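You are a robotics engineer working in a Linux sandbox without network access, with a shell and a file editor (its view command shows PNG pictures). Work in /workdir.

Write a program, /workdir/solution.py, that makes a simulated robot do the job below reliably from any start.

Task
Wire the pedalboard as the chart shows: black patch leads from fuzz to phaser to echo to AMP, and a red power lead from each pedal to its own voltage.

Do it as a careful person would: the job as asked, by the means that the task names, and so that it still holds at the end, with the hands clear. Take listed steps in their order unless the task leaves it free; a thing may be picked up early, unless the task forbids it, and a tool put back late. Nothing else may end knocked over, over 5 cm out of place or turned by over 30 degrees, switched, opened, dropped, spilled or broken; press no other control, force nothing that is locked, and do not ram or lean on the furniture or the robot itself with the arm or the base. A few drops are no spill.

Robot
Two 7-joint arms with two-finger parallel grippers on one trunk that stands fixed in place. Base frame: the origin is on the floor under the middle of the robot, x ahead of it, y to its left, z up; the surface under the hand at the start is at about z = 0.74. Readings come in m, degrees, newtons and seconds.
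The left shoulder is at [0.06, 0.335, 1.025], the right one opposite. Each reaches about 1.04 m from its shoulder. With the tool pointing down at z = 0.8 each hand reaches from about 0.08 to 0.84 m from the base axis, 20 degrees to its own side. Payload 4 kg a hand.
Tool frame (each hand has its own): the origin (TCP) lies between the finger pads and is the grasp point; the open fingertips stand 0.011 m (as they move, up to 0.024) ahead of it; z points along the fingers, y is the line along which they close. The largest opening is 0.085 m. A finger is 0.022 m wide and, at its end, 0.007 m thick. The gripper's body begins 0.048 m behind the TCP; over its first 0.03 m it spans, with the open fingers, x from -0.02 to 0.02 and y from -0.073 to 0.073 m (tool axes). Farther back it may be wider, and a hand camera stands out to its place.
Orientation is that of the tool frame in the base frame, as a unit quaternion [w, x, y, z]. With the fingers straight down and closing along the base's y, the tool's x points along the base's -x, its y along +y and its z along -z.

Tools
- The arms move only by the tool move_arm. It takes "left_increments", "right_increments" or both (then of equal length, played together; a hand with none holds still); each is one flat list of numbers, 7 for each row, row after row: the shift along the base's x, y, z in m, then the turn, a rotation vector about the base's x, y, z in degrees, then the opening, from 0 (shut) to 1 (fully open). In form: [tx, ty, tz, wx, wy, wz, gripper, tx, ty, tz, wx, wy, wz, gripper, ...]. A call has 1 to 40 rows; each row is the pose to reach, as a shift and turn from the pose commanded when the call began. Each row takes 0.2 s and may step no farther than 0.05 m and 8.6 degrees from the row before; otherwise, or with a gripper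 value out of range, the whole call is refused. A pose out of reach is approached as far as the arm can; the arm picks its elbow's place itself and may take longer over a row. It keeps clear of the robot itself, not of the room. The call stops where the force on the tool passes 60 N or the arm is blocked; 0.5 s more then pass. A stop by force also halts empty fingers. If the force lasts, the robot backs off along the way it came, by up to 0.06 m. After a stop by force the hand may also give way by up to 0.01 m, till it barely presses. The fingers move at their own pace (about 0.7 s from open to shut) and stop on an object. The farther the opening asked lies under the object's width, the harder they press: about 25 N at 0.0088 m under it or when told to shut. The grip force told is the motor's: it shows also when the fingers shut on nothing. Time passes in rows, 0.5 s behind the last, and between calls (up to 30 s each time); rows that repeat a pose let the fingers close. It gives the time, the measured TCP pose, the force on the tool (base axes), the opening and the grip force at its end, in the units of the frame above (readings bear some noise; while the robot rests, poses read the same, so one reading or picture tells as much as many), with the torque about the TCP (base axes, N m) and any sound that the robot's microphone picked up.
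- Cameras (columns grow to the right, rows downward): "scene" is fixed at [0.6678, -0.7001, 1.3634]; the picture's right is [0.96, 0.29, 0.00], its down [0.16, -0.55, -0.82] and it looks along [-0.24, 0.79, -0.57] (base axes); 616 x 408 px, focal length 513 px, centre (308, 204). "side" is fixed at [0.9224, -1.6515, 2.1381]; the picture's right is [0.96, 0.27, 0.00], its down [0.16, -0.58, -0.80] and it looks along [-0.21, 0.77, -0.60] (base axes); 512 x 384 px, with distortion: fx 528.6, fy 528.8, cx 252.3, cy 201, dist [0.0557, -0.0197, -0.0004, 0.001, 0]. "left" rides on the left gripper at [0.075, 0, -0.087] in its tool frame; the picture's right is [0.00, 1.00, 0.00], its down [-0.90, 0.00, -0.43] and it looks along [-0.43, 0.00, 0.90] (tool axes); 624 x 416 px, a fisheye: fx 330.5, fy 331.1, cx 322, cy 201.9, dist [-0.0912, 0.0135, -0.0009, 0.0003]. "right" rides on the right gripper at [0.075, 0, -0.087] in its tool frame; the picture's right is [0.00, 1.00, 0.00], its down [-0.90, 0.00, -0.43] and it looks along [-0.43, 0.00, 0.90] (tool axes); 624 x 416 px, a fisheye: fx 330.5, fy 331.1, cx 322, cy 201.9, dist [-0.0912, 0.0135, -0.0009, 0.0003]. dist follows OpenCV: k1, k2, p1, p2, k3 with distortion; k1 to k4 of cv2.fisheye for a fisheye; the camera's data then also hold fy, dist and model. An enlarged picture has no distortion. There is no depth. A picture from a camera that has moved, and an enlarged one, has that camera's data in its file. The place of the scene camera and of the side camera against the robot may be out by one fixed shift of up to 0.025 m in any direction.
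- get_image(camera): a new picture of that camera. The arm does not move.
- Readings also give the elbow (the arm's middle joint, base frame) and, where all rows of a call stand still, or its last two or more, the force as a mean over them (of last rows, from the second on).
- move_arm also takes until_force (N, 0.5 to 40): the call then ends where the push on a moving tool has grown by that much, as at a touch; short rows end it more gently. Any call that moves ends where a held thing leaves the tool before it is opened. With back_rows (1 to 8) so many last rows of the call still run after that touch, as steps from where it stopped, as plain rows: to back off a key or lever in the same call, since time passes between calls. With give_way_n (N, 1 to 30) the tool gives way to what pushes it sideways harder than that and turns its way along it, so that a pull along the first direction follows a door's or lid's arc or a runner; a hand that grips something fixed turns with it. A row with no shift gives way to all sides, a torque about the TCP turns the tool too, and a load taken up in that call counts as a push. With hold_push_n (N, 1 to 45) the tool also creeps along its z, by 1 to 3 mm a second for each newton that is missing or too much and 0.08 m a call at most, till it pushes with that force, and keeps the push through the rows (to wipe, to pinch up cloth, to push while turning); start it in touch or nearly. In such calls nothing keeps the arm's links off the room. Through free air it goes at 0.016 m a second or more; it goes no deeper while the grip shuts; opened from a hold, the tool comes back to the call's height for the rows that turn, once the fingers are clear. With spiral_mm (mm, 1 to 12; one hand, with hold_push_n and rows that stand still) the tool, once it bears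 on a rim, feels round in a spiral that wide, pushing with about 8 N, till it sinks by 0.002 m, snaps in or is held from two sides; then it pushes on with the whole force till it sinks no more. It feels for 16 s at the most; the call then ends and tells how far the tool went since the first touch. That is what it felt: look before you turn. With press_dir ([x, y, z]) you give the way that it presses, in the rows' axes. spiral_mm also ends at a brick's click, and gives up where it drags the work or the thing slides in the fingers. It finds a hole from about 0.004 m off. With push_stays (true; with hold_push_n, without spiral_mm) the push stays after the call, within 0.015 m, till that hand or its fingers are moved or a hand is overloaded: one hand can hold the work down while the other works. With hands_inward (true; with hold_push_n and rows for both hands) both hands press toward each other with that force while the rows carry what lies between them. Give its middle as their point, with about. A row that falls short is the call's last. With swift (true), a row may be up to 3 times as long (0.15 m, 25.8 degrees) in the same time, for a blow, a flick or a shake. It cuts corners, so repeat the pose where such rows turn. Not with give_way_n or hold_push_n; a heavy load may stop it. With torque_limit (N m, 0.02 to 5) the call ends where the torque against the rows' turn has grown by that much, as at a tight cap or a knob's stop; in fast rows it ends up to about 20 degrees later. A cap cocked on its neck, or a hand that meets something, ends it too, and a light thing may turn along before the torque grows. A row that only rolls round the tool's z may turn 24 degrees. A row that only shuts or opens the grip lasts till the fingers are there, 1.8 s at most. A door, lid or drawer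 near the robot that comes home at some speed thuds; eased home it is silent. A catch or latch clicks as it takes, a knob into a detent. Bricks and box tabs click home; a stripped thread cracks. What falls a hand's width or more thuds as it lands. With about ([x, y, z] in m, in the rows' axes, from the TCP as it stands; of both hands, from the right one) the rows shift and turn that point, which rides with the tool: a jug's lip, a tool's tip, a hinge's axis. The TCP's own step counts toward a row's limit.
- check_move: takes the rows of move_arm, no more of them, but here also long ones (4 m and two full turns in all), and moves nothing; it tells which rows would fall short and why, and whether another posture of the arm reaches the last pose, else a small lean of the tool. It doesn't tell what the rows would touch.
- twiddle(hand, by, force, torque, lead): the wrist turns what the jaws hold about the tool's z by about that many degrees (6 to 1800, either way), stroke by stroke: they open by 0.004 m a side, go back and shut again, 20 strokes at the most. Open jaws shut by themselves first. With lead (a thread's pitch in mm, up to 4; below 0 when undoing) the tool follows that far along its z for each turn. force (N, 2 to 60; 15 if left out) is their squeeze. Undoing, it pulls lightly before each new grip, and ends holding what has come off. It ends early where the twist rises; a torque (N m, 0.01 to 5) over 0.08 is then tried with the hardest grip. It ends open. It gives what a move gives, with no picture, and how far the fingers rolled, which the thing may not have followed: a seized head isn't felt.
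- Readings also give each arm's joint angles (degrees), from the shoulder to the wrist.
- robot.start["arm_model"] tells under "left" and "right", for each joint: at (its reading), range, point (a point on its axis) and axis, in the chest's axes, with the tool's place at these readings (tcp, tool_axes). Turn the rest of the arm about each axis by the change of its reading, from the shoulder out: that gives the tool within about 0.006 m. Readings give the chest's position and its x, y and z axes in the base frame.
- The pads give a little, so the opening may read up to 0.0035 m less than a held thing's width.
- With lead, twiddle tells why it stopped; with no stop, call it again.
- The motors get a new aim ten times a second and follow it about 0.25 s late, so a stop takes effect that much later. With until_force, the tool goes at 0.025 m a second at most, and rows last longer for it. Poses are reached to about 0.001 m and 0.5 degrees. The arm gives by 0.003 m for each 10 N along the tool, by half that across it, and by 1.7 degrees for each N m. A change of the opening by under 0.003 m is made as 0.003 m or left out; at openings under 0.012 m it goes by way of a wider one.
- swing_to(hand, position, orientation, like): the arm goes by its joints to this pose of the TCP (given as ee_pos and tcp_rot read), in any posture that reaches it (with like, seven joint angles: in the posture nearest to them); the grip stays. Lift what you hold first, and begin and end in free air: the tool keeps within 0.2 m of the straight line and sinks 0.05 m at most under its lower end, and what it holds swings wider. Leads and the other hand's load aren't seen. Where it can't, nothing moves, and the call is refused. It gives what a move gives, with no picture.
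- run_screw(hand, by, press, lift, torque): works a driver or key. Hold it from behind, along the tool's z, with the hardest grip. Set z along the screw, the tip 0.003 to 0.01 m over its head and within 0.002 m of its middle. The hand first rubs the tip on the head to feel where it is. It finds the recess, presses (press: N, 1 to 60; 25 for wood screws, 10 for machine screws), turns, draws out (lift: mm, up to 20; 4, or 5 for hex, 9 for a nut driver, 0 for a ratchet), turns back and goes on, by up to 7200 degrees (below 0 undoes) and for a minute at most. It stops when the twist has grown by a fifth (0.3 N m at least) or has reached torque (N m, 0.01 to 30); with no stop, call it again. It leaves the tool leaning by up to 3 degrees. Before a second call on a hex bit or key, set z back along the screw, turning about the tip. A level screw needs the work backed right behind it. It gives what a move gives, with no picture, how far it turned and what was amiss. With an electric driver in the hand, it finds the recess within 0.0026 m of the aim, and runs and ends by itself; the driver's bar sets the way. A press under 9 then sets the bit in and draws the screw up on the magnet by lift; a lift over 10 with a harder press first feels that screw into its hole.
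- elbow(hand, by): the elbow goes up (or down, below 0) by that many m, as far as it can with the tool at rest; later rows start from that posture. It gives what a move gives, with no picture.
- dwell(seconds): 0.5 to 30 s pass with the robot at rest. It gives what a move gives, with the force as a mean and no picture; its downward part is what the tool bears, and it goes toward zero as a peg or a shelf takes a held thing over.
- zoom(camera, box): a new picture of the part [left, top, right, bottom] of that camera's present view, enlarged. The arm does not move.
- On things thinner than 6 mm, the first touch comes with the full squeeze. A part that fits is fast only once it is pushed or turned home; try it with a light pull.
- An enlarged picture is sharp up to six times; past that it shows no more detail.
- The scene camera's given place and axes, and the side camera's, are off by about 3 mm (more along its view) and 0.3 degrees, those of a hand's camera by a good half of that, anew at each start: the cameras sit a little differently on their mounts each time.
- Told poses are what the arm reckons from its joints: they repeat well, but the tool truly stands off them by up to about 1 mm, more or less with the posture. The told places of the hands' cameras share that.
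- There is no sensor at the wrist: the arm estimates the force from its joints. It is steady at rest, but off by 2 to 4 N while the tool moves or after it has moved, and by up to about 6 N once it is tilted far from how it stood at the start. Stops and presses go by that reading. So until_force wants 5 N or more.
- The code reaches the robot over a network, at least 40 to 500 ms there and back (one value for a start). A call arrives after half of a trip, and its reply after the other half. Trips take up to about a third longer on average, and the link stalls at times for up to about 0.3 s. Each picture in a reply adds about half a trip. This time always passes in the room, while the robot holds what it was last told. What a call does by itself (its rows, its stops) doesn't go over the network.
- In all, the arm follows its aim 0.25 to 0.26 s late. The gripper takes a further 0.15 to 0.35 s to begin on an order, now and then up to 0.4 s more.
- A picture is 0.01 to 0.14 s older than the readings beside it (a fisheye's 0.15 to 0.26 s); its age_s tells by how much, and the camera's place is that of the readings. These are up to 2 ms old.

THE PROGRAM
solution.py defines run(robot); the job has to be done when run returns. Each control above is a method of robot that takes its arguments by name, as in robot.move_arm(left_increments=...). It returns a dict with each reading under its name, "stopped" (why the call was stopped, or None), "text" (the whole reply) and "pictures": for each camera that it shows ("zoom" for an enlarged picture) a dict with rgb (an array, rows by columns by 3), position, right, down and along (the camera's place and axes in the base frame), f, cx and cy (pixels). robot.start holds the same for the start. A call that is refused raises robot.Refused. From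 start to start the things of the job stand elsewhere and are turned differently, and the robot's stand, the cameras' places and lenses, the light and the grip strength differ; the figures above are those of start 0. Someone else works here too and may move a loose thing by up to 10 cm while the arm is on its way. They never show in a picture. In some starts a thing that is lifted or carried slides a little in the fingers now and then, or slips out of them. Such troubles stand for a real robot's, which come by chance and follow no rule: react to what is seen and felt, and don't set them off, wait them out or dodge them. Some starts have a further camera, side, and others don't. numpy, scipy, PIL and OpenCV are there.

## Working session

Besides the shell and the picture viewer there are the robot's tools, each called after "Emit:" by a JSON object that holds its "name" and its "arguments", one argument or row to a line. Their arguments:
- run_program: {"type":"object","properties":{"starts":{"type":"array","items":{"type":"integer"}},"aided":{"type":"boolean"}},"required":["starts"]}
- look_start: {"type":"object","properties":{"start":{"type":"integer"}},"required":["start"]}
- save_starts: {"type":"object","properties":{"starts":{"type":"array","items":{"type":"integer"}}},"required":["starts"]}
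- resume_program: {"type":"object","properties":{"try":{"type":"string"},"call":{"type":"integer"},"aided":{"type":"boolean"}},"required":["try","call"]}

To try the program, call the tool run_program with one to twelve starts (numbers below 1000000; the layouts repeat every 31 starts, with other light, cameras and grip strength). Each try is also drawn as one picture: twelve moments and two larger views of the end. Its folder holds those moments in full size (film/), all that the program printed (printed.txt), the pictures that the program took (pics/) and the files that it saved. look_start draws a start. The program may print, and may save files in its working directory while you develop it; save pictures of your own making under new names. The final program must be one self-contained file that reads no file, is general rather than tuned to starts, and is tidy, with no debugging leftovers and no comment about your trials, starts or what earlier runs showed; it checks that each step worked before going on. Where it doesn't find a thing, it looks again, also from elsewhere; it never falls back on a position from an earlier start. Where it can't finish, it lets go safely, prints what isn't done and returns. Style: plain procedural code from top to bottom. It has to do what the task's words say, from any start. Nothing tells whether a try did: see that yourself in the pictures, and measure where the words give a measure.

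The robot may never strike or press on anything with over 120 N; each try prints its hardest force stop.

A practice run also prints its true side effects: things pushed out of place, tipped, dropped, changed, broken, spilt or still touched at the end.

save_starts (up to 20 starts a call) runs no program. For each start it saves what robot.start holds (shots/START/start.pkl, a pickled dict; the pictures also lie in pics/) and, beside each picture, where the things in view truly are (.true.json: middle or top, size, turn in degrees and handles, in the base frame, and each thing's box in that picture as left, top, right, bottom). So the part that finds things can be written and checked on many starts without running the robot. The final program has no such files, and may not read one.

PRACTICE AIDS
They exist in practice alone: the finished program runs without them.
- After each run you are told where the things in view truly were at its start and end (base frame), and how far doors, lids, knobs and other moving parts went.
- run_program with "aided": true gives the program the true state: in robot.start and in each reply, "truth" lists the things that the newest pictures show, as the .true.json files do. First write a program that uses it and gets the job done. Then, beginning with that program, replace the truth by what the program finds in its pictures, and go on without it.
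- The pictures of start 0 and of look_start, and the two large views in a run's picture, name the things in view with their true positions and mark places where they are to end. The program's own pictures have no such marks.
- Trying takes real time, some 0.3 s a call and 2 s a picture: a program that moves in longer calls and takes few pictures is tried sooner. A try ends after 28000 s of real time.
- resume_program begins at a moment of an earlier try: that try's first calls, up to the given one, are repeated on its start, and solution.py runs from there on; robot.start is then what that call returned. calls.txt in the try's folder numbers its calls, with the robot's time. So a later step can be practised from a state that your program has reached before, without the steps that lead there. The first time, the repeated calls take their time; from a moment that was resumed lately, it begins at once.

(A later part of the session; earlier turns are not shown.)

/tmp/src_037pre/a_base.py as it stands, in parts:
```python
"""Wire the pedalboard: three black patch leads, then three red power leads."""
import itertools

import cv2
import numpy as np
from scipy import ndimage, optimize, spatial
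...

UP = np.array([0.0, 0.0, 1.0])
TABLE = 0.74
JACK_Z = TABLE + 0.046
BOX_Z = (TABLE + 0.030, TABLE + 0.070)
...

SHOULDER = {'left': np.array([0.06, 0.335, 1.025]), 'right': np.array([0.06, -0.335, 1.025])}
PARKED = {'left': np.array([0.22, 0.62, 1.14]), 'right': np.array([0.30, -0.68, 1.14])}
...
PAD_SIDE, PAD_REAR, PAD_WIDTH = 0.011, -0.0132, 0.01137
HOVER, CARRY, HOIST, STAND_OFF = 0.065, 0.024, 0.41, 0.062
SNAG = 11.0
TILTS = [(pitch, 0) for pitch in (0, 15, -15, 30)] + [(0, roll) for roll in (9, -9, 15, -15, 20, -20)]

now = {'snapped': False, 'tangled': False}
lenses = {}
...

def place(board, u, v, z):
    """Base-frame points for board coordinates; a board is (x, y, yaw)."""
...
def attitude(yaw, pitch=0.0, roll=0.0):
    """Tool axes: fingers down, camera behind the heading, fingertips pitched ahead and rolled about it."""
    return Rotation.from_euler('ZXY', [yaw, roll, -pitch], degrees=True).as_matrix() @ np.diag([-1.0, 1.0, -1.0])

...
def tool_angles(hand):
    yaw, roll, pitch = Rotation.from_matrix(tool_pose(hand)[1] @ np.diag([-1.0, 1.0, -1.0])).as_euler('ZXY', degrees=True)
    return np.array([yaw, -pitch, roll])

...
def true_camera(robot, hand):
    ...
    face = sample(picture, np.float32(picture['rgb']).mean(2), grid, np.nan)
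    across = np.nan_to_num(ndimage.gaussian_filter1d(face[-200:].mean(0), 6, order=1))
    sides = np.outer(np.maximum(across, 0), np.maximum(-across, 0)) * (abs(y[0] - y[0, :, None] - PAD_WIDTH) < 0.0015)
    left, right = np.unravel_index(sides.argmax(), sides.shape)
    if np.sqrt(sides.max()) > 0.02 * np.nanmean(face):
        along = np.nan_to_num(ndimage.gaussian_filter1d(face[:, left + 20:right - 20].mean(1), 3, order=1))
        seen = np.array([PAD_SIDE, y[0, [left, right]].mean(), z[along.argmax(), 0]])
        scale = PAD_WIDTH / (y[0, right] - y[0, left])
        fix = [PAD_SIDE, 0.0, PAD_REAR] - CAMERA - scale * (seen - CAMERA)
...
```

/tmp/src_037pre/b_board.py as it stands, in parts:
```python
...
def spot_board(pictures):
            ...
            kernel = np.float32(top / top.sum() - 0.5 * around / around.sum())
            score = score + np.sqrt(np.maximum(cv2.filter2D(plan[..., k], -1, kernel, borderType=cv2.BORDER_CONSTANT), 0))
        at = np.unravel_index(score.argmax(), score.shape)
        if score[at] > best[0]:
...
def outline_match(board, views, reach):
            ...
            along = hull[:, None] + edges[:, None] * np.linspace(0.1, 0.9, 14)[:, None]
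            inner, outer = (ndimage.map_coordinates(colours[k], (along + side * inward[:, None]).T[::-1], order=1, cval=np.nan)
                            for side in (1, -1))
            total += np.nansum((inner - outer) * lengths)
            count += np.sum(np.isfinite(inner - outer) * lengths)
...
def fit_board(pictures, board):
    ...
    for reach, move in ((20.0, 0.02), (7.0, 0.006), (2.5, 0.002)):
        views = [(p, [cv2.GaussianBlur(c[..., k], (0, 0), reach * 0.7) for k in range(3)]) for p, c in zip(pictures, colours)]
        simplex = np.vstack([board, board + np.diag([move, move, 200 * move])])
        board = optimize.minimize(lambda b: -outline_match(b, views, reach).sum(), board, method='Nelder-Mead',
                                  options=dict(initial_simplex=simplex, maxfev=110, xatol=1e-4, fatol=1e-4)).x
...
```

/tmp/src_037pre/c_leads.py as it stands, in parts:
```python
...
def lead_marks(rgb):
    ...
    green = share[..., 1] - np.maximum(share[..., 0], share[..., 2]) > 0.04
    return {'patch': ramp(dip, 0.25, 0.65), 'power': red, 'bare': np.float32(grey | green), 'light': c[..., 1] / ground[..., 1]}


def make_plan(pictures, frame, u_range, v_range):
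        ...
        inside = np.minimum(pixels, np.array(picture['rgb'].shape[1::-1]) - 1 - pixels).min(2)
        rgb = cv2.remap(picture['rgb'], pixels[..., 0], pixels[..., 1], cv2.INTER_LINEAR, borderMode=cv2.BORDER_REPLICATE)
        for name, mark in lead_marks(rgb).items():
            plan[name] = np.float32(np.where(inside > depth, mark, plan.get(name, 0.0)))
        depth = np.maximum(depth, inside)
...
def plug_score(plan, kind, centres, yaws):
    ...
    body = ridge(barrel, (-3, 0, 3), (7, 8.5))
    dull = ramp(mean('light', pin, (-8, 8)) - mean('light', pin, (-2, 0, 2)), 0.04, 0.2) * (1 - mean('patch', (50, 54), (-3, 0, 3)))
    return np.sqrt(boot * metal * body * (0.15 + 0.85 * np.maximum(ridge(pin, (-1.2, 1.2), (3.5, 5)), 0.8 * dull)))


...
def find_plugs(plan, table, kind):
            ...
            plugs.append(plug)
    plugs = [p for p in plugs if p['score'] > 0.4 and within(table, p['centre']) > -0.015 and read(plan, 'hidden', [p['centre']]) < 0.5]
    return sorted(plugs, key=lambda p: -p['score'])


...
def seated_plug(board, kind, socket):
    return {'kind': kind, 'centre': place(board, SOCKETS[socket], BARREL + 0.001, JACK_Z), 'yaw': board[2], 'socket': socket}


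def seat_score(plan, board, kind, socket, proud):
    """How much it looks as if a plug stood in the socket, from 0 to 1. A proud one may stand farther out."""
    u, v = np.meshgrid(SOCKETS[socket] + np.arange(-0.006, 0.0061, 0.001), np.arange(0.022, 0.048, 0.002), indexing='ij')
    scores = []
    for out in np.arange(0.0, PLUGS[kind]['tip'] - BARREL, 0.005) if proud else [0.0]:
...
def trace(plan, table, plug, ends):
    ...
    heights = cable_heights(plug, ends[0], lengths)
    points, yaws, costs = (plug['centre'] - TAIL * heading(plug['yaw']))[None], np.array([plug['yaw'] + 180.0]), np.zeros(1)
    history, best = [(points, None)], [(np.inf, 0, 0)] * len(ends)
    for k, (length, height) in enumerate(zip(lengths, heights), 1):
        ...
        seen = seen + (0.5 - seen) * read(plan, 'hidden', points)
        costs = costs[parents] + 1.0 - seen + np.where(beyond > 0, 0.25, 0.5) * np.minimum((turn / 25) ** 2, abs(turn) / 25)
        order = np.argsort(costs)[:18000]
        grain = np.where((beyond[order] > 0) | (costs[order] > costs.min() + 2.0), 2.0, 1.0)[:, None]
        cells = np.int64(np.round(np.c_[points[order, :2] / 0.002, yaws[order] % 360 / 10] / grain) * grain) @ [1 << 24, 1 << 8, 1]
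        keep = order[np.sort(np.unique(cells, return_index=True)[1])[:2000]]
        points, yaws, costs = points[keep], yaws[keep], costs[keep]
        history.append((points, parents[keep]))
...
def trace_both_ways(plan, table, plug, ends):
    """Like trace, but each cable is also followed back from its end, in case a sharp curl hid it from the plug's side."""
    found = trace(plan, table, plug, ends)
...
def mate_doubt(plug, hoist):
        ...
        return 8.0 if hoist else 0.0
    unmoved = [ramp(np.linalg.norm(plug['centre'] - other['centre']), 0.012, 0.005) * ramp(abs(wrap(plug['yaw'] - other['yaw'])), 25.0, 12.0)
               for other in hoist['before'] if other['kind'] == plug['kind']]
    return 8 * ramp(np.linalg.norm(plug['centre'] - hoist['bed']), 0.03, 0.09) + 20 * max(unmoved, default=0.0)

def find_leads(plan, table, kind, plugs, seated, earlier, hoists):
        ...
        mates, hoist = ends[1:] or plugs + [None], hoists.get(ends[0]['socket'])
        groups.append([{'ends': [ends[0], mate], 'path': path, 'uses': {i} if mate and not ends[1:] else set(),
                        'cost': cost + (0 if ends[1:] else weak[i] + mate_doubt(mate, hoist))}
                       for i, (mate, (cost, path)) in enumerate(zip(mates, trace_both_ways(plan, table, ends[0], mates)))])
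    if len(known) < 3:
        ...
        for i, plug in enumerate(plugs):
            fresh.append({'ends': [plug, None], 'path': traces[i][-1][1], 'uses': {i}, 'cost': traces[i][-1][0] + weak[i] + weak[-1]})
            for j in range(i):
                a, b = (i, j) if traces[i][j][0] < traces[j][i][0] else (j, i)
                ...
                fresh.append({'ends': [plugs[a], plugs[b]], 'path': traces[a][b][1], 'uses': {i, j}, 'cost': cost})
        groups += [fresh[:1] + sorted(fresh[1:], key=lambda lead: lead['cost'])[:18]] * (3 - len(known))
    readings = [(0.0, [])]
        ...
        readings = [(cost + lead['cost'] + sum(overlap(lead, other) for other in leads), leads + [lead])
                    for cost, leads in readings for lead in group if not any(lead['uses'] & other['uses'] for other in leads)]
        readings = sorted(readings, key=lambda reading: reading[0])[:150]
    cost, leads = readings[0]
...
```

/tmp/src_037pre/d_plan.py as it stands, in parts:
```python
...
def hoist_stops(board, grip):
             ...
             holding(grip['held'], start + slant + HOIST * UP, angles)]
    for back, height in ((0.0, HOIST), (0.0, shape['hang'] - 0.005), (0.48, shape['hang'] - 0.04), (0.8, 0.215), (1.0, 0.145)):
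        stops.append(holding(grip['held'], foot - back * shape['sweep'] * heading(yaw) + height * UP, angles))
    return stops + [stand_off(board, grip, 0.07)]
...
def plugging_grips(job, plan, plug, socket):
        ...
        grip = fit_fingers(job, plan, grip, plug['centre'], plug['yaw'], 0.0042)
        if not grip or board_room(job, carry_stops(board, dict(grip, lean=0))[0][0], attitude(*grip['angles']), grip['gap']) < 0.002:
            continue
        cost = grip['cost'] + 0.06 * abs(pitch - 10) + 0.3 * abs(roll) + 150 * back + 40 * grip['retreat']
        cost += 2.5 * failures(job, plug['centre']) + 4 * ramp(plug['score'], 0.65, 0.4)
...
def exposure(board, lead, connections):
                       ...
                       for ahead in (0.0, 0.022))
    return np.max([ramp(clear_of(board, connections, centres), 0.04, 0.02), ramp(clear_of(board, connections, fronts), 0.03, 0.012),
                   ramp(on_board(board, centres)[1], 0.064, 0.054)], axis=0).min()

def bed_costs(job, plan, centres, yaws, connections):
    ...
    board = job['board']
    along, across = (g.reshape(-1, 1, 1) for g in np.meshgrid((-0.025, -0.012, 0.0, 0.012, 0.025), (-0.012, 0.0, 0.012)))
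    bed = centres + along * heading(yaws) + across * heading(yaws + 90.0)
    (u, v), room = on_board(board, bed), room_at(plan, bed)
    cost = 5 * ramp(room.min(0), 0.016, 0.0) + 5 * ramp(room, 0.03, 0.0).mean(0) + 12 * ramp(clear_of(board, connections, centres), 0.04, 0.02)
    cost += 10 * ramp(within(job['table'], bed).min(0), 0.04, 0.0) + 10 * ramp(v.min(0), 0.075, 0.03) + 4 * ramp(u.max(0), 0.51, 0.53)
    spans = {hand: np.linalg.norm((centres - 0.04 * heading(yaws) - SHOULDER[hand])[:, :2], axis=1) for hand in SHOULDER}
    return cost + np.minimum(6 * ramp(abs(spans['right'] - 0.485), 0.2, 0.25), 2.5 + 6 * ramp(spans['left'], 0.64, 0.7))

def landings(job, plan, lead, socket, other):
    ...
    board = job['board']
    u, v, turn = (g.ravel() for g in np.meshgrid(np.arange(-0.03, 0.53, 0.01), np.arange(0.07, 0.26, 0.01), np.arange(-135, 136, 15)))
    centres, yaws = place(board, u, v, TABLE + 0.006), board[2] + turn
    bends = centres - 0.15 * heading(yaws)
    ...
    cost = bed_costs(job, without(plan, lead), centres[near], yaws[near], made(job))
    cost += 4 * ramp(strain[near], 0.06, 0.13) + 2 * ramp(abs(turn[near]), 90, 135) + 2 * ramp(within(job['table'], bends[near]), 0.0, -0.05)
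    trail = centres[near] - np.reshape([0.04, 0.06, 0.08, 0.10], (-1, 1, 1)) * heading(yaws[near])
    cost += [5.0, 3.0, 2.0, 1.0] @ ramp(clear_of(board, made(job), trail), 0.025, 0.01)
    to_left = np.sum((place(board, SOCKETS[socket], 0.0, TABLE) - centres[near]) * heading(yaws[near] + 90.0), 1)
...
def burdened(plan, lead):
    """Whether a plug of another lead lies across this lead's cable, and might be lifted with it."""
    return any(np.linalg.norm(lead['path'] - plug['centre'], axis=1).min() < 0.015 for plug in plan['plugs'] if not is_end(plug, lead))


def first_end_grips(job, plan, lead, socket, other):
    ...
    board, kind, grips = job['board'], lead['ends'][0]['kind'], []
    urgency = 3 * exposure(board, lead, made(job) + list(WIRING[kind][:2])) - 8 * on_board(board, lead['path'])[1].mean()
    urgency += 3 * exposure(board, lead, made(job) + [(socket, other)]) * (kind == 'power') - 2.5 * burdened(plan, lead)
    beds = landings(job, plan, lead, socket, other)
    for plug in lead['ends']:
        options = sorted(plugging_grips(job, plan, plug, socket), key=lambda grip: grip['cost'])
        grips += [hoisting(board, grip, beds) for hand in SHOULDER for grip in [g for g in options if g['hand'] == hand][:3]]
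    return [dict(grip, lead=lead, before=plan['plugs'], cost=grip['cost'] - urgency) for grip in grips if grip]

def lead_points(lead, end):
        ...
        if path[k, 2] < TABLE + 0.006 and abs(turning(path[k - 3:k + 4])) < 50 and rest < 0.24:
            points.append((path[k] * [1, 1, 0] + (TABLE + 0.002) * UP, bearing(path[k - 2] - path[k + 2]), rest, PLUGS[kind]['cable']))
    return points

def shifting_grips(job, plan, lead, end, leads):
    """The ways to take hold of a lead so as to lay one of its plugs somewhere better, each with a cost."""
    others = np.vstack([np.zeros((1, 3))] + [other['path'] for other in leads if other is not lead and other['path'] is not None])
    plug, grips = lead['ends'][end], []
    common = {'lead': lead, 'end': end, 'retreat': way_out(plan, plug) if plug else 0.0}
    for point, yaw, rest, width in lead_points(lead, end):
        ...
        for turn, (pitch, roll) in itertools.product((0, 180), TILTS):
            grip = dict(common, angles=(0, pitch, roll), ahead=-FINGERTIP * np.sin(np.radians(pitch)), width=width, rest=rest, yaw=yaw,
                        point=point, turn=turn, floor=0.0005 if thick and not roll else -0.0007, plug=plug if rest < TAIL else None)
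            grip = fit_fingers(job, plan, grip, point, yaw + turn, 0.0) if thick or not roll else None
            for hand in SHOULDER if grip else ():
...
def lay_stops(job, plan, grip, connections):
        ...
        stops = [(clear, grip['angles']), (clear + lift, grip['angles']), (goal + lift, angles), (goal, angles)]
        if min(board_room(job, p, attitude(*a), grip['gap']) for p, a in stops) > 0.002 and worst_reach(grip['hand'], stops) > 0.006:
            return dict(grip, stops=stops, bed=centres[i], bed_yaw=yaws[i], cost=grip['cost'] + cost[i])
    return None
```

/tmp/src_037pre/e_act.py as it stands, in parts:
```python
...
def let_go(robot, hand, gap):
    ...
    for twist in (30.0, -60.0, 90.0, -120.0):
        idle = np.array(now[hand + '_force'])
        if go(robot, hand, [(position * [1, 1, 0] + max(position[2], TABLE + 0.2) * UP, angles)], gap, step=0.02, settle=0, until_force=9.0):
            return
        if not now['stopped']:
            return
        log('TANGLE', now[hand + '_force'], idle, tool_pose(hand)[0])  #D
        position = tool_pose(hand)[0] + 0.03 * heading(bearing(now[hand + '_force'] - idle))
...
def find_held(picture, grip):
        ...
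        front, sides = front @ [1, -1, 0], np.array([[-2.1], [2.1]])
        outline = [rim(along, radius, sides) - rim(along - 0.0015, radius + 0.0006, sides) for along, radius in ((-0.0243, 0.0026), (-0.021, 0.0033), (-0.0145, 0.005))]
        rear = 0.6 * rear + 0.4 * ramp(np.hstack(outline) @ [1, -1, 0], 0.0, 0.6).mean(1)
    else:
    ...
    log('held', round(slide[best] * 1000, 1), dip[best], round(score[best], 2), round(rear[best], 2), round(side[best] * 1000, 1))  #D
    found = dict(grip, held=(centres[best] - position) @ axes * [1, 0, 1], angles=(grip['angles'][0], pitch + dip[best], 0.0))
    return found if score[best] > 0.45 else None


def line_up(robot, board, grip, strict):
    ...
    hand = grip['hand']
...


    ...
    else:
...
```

```bash
cd /workdir; cat > /tmp/tidy.py <<'EOF'
def sub(name, pairs):
    p='/workdir/src/'+name; s=open(p).read()
    for a,b in pairs:
        assert s.count(a)==1,(name,a,s.count(a))
        s=s.replace(a,b)
    open(p,'w').write(s)
sub('a_base.py',[
("""    yaw, roll, pitch = Rotation.from_matrix(tool_pose(hand)[1] @ np.diag([-1.0, 1.0, -1.0])).as_euler('ZXY', degrees=True)
""","""    yaw, roll, pitch = Rotation.from_matrix(tool_pose(hand)[1] @ FINGERS_DOWN).as_euler('ZXY', degrees=True)
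"""),
("degrees=True).as_matrix() @ np.diag([-1.0, 1.0, -1.0])","degrees=True).as_matrix() @ FINGERS_DOWN"),
("UP = np.array([0.0, 0.0, 1.0])\n","UP = np.array([0.0, 0.0, 1.0])\nFINGERS_DOWN = np.diag([-1.0, 1.0, -1.0])\n"),
("def place(board, u, v, z):","""def cheapest_first(options):
    return sorted(options, key=lambda option: option['cost'])


def place(board, u, v, z):"""),
('''"""Wire the pedalboard: three black patch leads, then three red power leads."""''',
'''"""Wire the pedalboard: three black patch leads, then three red power leads.

Before each step the right hand's camera surveys the table. A loose lead is hoisted by one plug, so that the other
comes to lie where it can be taken next. Each plug is lined up on its socket by sight and pushed till it snaps home.
"""'''),
("SHOULDER = {'left'","# The robot: its arms, the camera in the tool frame, and the finger pads as that camera sees them.\nSHOULDER = {'left'"),
("HOVER, CARRY, HOIST, STAND_OFF = 0.065, 0.024, 0.41, 0.062\n","\n# Clearances (m), the force at which a cable counts as caught (N), and the hand's tilts for tight places (degrees).\nHOVER, CARRY, HOIST, STAND_OFF = 0.065, 0.024, 0.41, 0.062\n"),
("now = {'snapped'","# The robot's latest readings, and each hand camera's place in its tool frame.\nnow = {'snapped'"),
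])
sub('b_board.py',[
("""            score = score + np.sqrt(np.maximum(cv2.filter2D(plan[..., k], -1, kernel, borderType=cv2.BORDER_CONSTANT), 0))
""","""            response = cv2.filter2D(plan[..., k], -1, kernel, borderType=cv2.BORDER_CONSTANT)
            score = score + np.sqrt(np.maximum(response, 0))
"""),
("""            inner, outer = (ndimage.map_coordinates(colours[k], (along + side * inward[:, None]).T[::-1], order=1, cval=np.nan)
                            for side in (1, -1))
""","""            inner, outer = (ndimage.map_coordinates(colours[k], pixels.T[::-1], order=1, cval=np.nan)
                            for pixels in (along + inward[:, None], along - inward[:, None]))
"""),
("""        views = [(p, [cv2.GaussianBlur(c[..., k], (0, 0), reach * 0.7) for k in range(3)]) for p, c in zip(pictures, colours)]
""","""        views = [(p, [cv2.GaussianBlur(c[..., k], (0, 0), reach * 0.7) for k in range(3)])
                 for p, c in zip(pictures, colours)]
"""),
])
sub('c_leads.py',[
("""'power': red, 'bare': np.float32(grey | green), 'light': c[..., 1] / ground[..., 1]}""","""'power': red,
            'light': c[..., 1] / ground[..., 1], 'bare': np.float32(grey | green)}"""),
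("""        rgb = cv2.remap(picture['rgb'], pixels[..., 0], pixels[..., 1], cv2.INTER_LINEAR, borderMode=cv2.BORDER_REPLICATE)
""","""        rgb = cv2.remap(picture['rgb'], pixels[..., 0], pixels[..., 1], cv2.INTER_LINEAR,
                        borderMode=cv2.BORDER_REPLICATE)
"""),
("""0.04, 0.2) * (1 - mean('patch', (50, 54), (-3, 0, 3)))
""","""0.04, 0.2)
    dull *= 1 - mean('patch', (50, 54), (-3, 0, 3))
"""),
("""    plugs = [p for p in plugs if p['score'] > 0.4 and within(table, p['centre']) > -0.015 and read(plan, 'hidden', [p['centre']]) < 0.5]
""","""    plugs = [p for p in plugs if p['score'] > 0.4 and within(table, p['centre']) > -0.015
             and read(plan, 'hidden', [p['centre']]) < 0.5]
"""),
("""    return {'kind': kind, 'centre': place(board, SOCKETS[socket], BARREL + 0.001, JACK_Z), 'yaw': board[2], 'socket': socket}
""","""    centre = place(board, SOCKETS[socket], BARREL + 0.001, JACK_Z)
    return {'kind': kind, 'centre': centre, 'yaw': board[2], 'socket': socket}
"""),
("""    u, v = np.meshgrid(SOCKETS[socket] + np.arange(-0.006, 0.0061, 0.001), np.arange(0.022, 0.048, 0.002), indexing='ij')
""","""    across, along = np.arange(-0.006, 0.0061, 0.001), np.arange(0.022, 0.048, 0.002)
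    u, v = np.meshgrid(SOCKETS[socket] + across, along, indexing='ij')
"""),
("""    points, yaws, costs = (plug['centre'] - TAIL * heading(plug['yaw']))[None], np.array([plug['yaw'] + 180.0]), np.zeros(1)
""","""    points = (plug['centre'] - TAIL * heading(plug['yaw']))[None]
    yaws, costs = np.array([plug['yaw'] + 180.0]), np.zeros(1)
"""),
("""        costs = costs[parents] + 1.0 - seen + np.where(beyond > 0, 0.25, 0.5) * np.minimum((turn / 25) ** 2, abs(turn) / 25)
""","""        bend = np.where(beyond > 0, 0.25, 0.5) * np.minimum((turn / 25) ** 2, abs(turn) / 25)
        costs = costs[parents] + 1.0 - seen + bend
"""),
("""        cells = np.int64(np.round(np.c_[points[order, :2] / 0.002, yaws[order] % 360 / 10] / grain) * grain) @ [1 << 24, 1 << 8, 1]
        keep = order[np.sort(np.unique(cells, return_index=True)[1])[:2000]]
""","""        cells = np.int64(np.round(np.c_[points[order, :2] / 0.002, yaws[order] % 360 / 10] / grain) * grain)
        keep = order[np.sort(np.unique(cells @ [1 << 24, 1 << 8, 1], return_index=True)[1])[:2000]]
"""),
('''"""Like trace, but each cable is also followed back from its end, in case a sharp curl hid it from the plug's side."""''',
 '''"""Like trace, but a doubtful cable is also followed back from its end, as a sharp curl can throw the search off."""'''.replace("Like trace, but a doubtful cable is also followed back from its end, as a sharp curl can throw the search off.","Like trace, but a doubtful cable is also followed back from its end: a sharp curl may be lost one way.")),
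("""    unmoved = [ramp(np.linalg.norm(plug['centre'] - other['centre']), 0.012, 0.005) * ramp(abs(wrap(plug['yaw'] - other['yaw'])), 25.0, 12.0)
""","""    unmoved = [ramp(np.linalg.norm(plug['centre'] - other['centre']), 0.012, 0.005)
               * ramp(abs(wrap(plug['yaw'] - other['yaw'])), 25.0, 12.0)
"""),
("""        groups.append([{'ends': [ends[0], mate], 'path': path, 'uses'""","""        traces = trace_both_ways(plan, table, ends[0], mates)
        groups.append([{'ends': [ends[0], mate], 'path': path, 'uses'"""),
("enumerate(zip(mates, trace_both_ways(plan, table, ends[0], mates)))])","enumerate(zip(mates, traces))])"),
("""            fresh.append({'ends': [plug, None], 'path': traces[i][-1][1], 'uses': {i}, 'cost': traces[i][-1][0] + weak[i] + weak[-1]})
""","""            cost, path = traces[i][-1]
            fresh.append({'ends': [plug, None], 'path': path, 'uses': {i}, 'cost': cost + weak[i] + weak[-1]})
"""),
("sorted(fresh[1:], key=lambda lead: lead['cost'])[:18]","cheapest_first(fresh[1:])[:18]"),
("""                    for cost, leads in readings for lead in group if not any(""","""                    for cost, leads in readings for lead in group
                    if not any("""),
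])
sub('d_plan.py',[
("""    for back, height in ((0.0, HOIST), (0.0, shape['hang'] - 0.005), (0.48, shape['hang'] - 0.04), (0.8, 0.215), (1.0, 0.145)):
""","""    heights = (HOIST, shape['hang'] - 0.005, shape['hang'] - 0.04, 0.215, 0.145)
    for back, height in zip((0.0, 0.0, 0.48, 0.8, 1.0), heights):
"""),
("""        if not grip or board_room(job, carry_stops(board, dict(grip, lean=0))[0][0], attitude(*grip['angles']), grip['gap']) < 0.002:
            continue
""","""        if not grip:
            continue
        drawn_back = carry_stops(board, dict(grip, lean=0))[0][0]
        if board_room(job, drawn_back, attitude(*grip['angles']), grip['gap']) < 0.002:
            continue
"""),
("0.04, 0.02), ramp(clear_of(board, connections, fronts)","0.04, 0.02),\n                   ramp(clear_of(board, connections, fronts)"),
("""    along, across = (g.reshape(-1, 1, 1) for g in np.meshgrid((-0.025, -0.012, 0.0, 0.012, 0.025), (-0.012, 0.0, 0.012)))
""","""    along, across = np.reshape(np.meshgrid((-0.025, -0.012, 0.0, 0.012, 0.025), (-0.012, 0.0, 0.012)), (2, -1, 1, 1))
"""),
(""".mean(0) + 12 * ramp(clear_of(board, connections, centres), 0.04, 0.02)
    cost += 10 * ramp(within(job['table'], bed).min(0), 0.04, 0.0) + 10 * ramp(v.min(0), 0.075, 0.03) + 4 * ramp(u.max(0), 0.51, 0.53)
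    spans = {hand: np.linalg.norm((centres - 0.04 * heading(yaws) - SHOULDER[hand])[:, :2], axis=1) for hand in SHOULDER}
""",""".mean(0)
    cost += 12 * ramp(clear_of(board, connections, centres), 0.04, 0.02)
    cost += 10 * ramp(within(job['table'], bed).min(0), 0.04, 0.0)
    cost += 10 * ramp(v.min(0), 0.075, 0.03) + 4 * ramp(u.max(0), 0.51, 0.53)
    wrists = centres - 0.04 * heading(yaws)
    spans = {hand: np.linalg.norm((wrists - SHOULDER[hand])[:, :2], axis=1) for hand in SHOULDER}
"""),
("""    u, v, turn = (g.ravel() for g in np.meshgrid(np.arange(-0.03, 0.53, 0.01), np.arange(0.07, 0.26, 0.01), np.arange(-135, 136, 15)))
""","""    grid = np.meshgrid(np.arange(-0.03, 0.53, 0.01), np.arange(0.07, 0.26, 0.01), np.arange(-135, 136, 15))
    u, v, turn = (g.ravel() for g in grid)
"""),
("""90, 135) + 2 * ramp(within(job['table'], bends[near]), 0.0, -0.05)
""","""90, 135)
    cost += 2 * ramp(within(job['table'], bends[near]), 0.0, -0.05)
"""),
(""".min() < 0.015 for plug in plan['plugs'] if""",""".min() < 0.015
               for plug in plan['plugs'] if"""),
("""list(WIRING[kind][:2])) - 8 * on_board(board, lead['path'])[1].mean()
    urgency += 3 * exposure(board, lead, made(job) + [(socket, other)]) * (kind == 'power') - 2.5 * burdened(plan, lead)
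""","""list(WIRING[kind][:2]))
    urgency += 3 * exposure(board, lead, made(job) + [(socket, other)]) * (kind == 'power')
    urgency -= 8 * on_board(board, lead['path'])[1].mean() + 2.5 * burdened(plan, lead)
"""),
("""        options = sorted(plugging_grips(job, plan, plug, socket), key=lambda grip: grip['cost'])
        grips += [hoisting(board, grip, beds) for hand in SHOULDER for grip in [g for g in options if g['hand'] == hand][:3]]
""","""        options = cheapest_first(plugging_grips(job, plan, plug, socket))
        for hand in SHOULDER:
            grips += [hoisting(board, grip, beds) for grip in [g for g in options if g['hand'] == hand][:3]]
"""),
("""            points.append((path[k] * [1, 1, 0] + (TABLE + 0.002) * UP, bearing(path[k - 2] - path[k + 2]), rest, PLUGS[kind]['cable']))
""","""            point = path[k] * [1, 1, 0] + (TABLE + 0.002) * UP
            points.append((point, bearing(path[k - 2] - path[k + 2]), rest, PLUGS[kind]['cable']))
"""),
("""    others = np.vstack([np.zeros((1, 3))] + [other['path'] for other in leads if other is not lead and other['path'] is not None])
    plug, grips = lead['ends'][end], []
""","""    paths = [other['path'] for other in leads if other is not lead and other['path'] is not None]
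    others, plug, grips = np.vstack([np.zeros((1, 3))] + paths), lead['ends'][end], []
"""),
("""            grip = dict(common, angles=(0, pitch, roll), ahead=-FINGERTIP * np.sin(np.radians(pitch)), width=width, rest=rest, yaw=yaw,
                        point=point, turn=turn, floor=0.0005 if thick and not roll else -0.0007, plug=plug if rest < TAIL else None)
""","""            grip = dict(common, point=point, yaw=yaw, rest=rest, width=width, plug=plug if rest < TAIL else None,
                        turn=turn, angles=(0, pitch, roll), ahead=-FINGERTIP * np.sin(np.radians(pitch)),
                        floor=0.0005 if thick and not roll else -0.0007)
"""),
("""        if min(board_room(job, p, attitude(*a), grip['gap']) for p, a in stops) > 0.002 and worst_reach(grip['hand'], stops) > 0.006:
""","""        room = min(board_room(job, p, attitude(*a), grip['gap']) for p, a in stops)
        if room > 0.002 and worst_reach(grip['hand'], stops) > 0.006:
"""),
])
sub('e_act.py',[
("""        idle = np.array(now[hand + '_force'])
        if go(robot, hand, [(position * [1, 1, 0] + max(position[2], TABLE + 0.2) * UP, angles)], gap, step=0.02, settle=0, until_force=9.0):
            return
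        if not now['stopped']:
            return
""","""        idle, above = np.array(now[hand + '_force']), position * [1, 1, 0] + max(position[2], TABLE + 0.2) * UP
        if go(robot, hand, [(above, angles)], gap, step=0.02, settle=0, until_force=9.0) or not now['stopped']:
            return
"""),
("""        outline = [rim(along, radius, sides) - rim(along - 0.0015, radius + 0.0006, sides) for along, radius in""","""        outline = [rim(along, radius, sides) - rim(along - 0.0015, radius + 0.0006, sides)
                   for along, radius in"""),
("""    found = dict(grip, held=(centres[best] - position) @ axes * [1, 0, 1], angles=(grip['angles'][0], pitch + dip[best], 0.0))
    return found if score[best] > 0.45 else None
""","""    held, angles = (centres[best] - position) @ axes * [1, 0, 1], (grip['angles'][0], pitch + dip[best], 0.0)
    return dict(grip, held=held, angles=angles) if score[best] > 0.45 else None
"""),
("""    for look in range(3):
        if not (-10 < grip['angles'][1] < 46 and go(robot, hand, [viewing_stop(board, grip)], 0.0, step=0.012, until_force=SNAG)):
""","""    for _ in range(3):
        level = -10 < grip['angles'][1] < 46
        if not (level and go(robot, hand, [viewing_stop(board, grip)], 0.0, step=0.012, until_force=SNAG)):
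"""),
("""        turn = np.clip(Rotation.from_matrix(axes @ tool_pose(hand)[1].T).as_rotvec(degrees=True), -0.7, 0.7) * (force > 4.0)
""","""        askew = Rotation.from_matrix(axes @ tool_pose(hand)[1].T).as_rotvec(degrees=True)
        turn = np.clip(askew, -0.7, 0.7) * (force > 4.0)
"""),
("""        grip = take_grip(dict(grip, plug=seen), seen['centre'] - grip['rest'] * heading(seen['yaw']), seen['yaw'] + grip['turn'])
""","""        point = seen['centre'] - grip['rest'] * heading(seen['yaw'])
        grip = take_grip(dict(grip, plug=seen), point, seen['yaw'] + grip['turn'])
"""),
("    for look in range(2):\n","    for _ in range(2):\n"),
("    for step in range(80):\n","    for _ in range(80):\n"),
("""        found[kind] = find_leads(plan, job['table'], kind, seen, job['seated'][kind], job['earlier'][kind], job['hoists'])
""","""        seated, earlier = job['seated'][kind], job['earlier'][kind]
        found[kind] = find_leads(plan, job['table'], kind, seen, seated, earlier, job['hoists'])
"""),
("""        way, home = carry_stops(job['board'], grip), socket_stop(job['board'], grip, PLUGS[grip['kind']]['tip'] - BARREL + 0.006)
""","""        way = carry_stops(job['board'], grip)
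        home = socket_stop(job['board'], grip, PLUGS[grip['kind']]['tip'] - BARREL + 0.006)
"""),
("""    grips = sorted((grip for lead, end in ends for grip in shifting_grips(job, plan, lead, end, leads)), key=lambda grip: grip['cost'])
""","""    grips = cheapest_first(grip for lead, end in ends for grip in shifting_grips(job, plan, lead, end, leads))
"""),
("    return sorted(shifts, key=lambda shift: shift['cost'])\n","    return cheapest_first(shifts)\n"),
("""    if go(robot, hand, [socket_stop(board, grip, depth - 0.034, rise) for rise in (0.10, 0.05)], 0.022) and push_home(robot, board, grip, depth):
""","""    above = [socket_stop(board, grip, depth - 0.034, rise) for rise in (0.10, 0.05)]
    if go(robot, hand, above, 0.022) and push_home(robot, board, grip, depth):
"""),
("""        grips = [] if unsure and attempt < 4 else plugging_grips(job, plan, lead['ends'][1], sockets[sockets[0] == done[0]])
""","""        socket = next(socket for socket in sockets if socket not in done)
        grips = [] if unsure and attempt < 4 else plugging_grips(job, plan, lead['ends'][1], socket)
"""),
("""for order in (sockets, sockets[::-1]) for grip in first_end_grips""","""for order in (sockets, sockets[::-1])
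                 for grip in first_end_grips"""),
("""    grips = sorted((grip for grip in grips if grip['retreat'] < 0.025 or attempt > 3), key=lambda grip: grip['cost'])
""","""    grips = cheapest_first(grip for grip in grips if grip['retreat'] < 0.025 or attempt > 3)
"""),
("""    job = {'board': board, 'table': None, 'working': None, 'view': 0, 'failed': [], 'snags': [], 'stuck': {}, 'hoists': {},
""","""    job = {'board': board, 'table': None, 'working': None, 'view': 0,
           'failed': [], 'snags': [], 'stuck': {}, 'hoists': {},
"""),
])
EOF
python /tmp/tidy.py && dev/build.sh final && python dev/lint.py; awk 'length($0)>120{print NR": "$0}' solution.py; dev/build.sh
cd dev; sed -i "s/mates=m.get('mates',{})/snags=[],hoists=HO(m)/" dry.py costs.py; sed -i "s/m.get('mates',{})/HO(m)/" sv.py; python - <<'EOF'
s=open('sv.py').read()
s=s.replace("def desc(","def HO(m): return m['hoists'] if 'hoists' in m else {s:dict(bed=b,before=[]) for s,b in m.get('mates',{}).items()}\ndef desc(",1)
open('sv.py','w').write(s)
EOF
python dry.py 036_start3121 14 57 168 185 366 378 418 446; grep -h "\[\(14\|57\|168\|185\|366\|378\|418\|446\)\] \(try\|SHIFT\)" ../runs/036_start3121/log.txt
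```

```text
1552 solution.py
unused top []
1614 solution.py
036_start3121 14 patch 0
   try right FUZZ OUT [204  95] (15, 0) 0 gap 0.024 retreat 0.0 -2.2 (array([169, 100], dtype=int32), -60, 0.0)
   7.4 s
036_start3121 57 patch 0
   try right PHASER IN [156 107] (8, 0) 0 gap 0.024 retreat 0.0 0.1 False
   7.9 s
036_start3121 168 patch 2
   WAY
   WAY
   SHIFT right [331  80] [122.   0.   0.] 0.004 to [324 169] 76 3.6
   8.3 s
036_start3121 185 patch 2
   WAY
   SHIFT right [339  82] [118.   0.   0.] 0.012 to [328 166] 73 4.8
   8.7 s
036_start3121 366 power 1
   SHIFT right [311 195] [-34.   0.   0.] 0.04 to [243 236] -64 3.6
   6.5 s
036_start3121 378 power 1
   SHIFT right [319 183] [-39.   0.   0.] 0.05 to [266 224] -69 3.8
   6.4 s
036_start3121 418 power 2
   WAY
   SHIFT right [330 135] [70.  0.  0.] 0.05 to [302 181] -12 4.1
   5.8 s
036_start3121 446 power 2
   try right SUPPLY 12V [292 173] (15, 0) 0 gap 0.022 retreat 0.0 -0.2 (array([420, 199], dtype=int32), -90, 0.0)
   6.7 s
[14] try right FUZZ OUT [204  95] (15, 0) 0 gap 0.024 retreat 0.0 -2.2 (array([169, 100], dtype=int32), -60, 0.0)
[57] try right PHASER IN [156 107] (8, 0) 0 gap 0.024 retreat 0.0 0.1 False
[168] SHIFT right [331  80] [122.   0.   0.] 0.004 to [324 169] 76 3.6
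[185] SHIFT right [347  48] [120.   0.  -9.] 0.012 to [364 190] 75 5.5
[366] SHIFT right [317 194] [-31.   0.   0.] 0.04 to [243 236] -64 3.6
[378] SHIFT right [324 183] [-39.   0.   0.] 0.05 to [266 224] -69 3.9
[418] SHIFT right [330 135] [70.  0.  0.] 0.05 to [302 181] -12 4.1
[446] try right SUPPLY 12V [292 173] (15, 0) 0 gap 0.022 retreat 0.0 -0.2 (array([460, 199], dtype=int32), -90, 0.0)
```

```bash
cd /workdir/dev; sed -i "s#glob.glob('/workdir/src/\*.py')#glob.glob(os.environ.get('SRC','/workdir/src')+'/*.py')#" ld.py; A="036_start3121 185 366 378 446 036_start3110 117 166 222 374"; (SRC=/tmp/src_037pre python dry.py $A leads | grep -v ' s$' > /tmp/d1.txt &) ; python dry.py $A leads | grep -v ' s$' > /tmp/d2.txt; sleep 5; diff /tmp/d1.txt /tmp/d2.txt && wc -l /tmp/d1.txt; cp -r ../src /tmp/src_037
```

```text
29 /tmp/d1.txt
```

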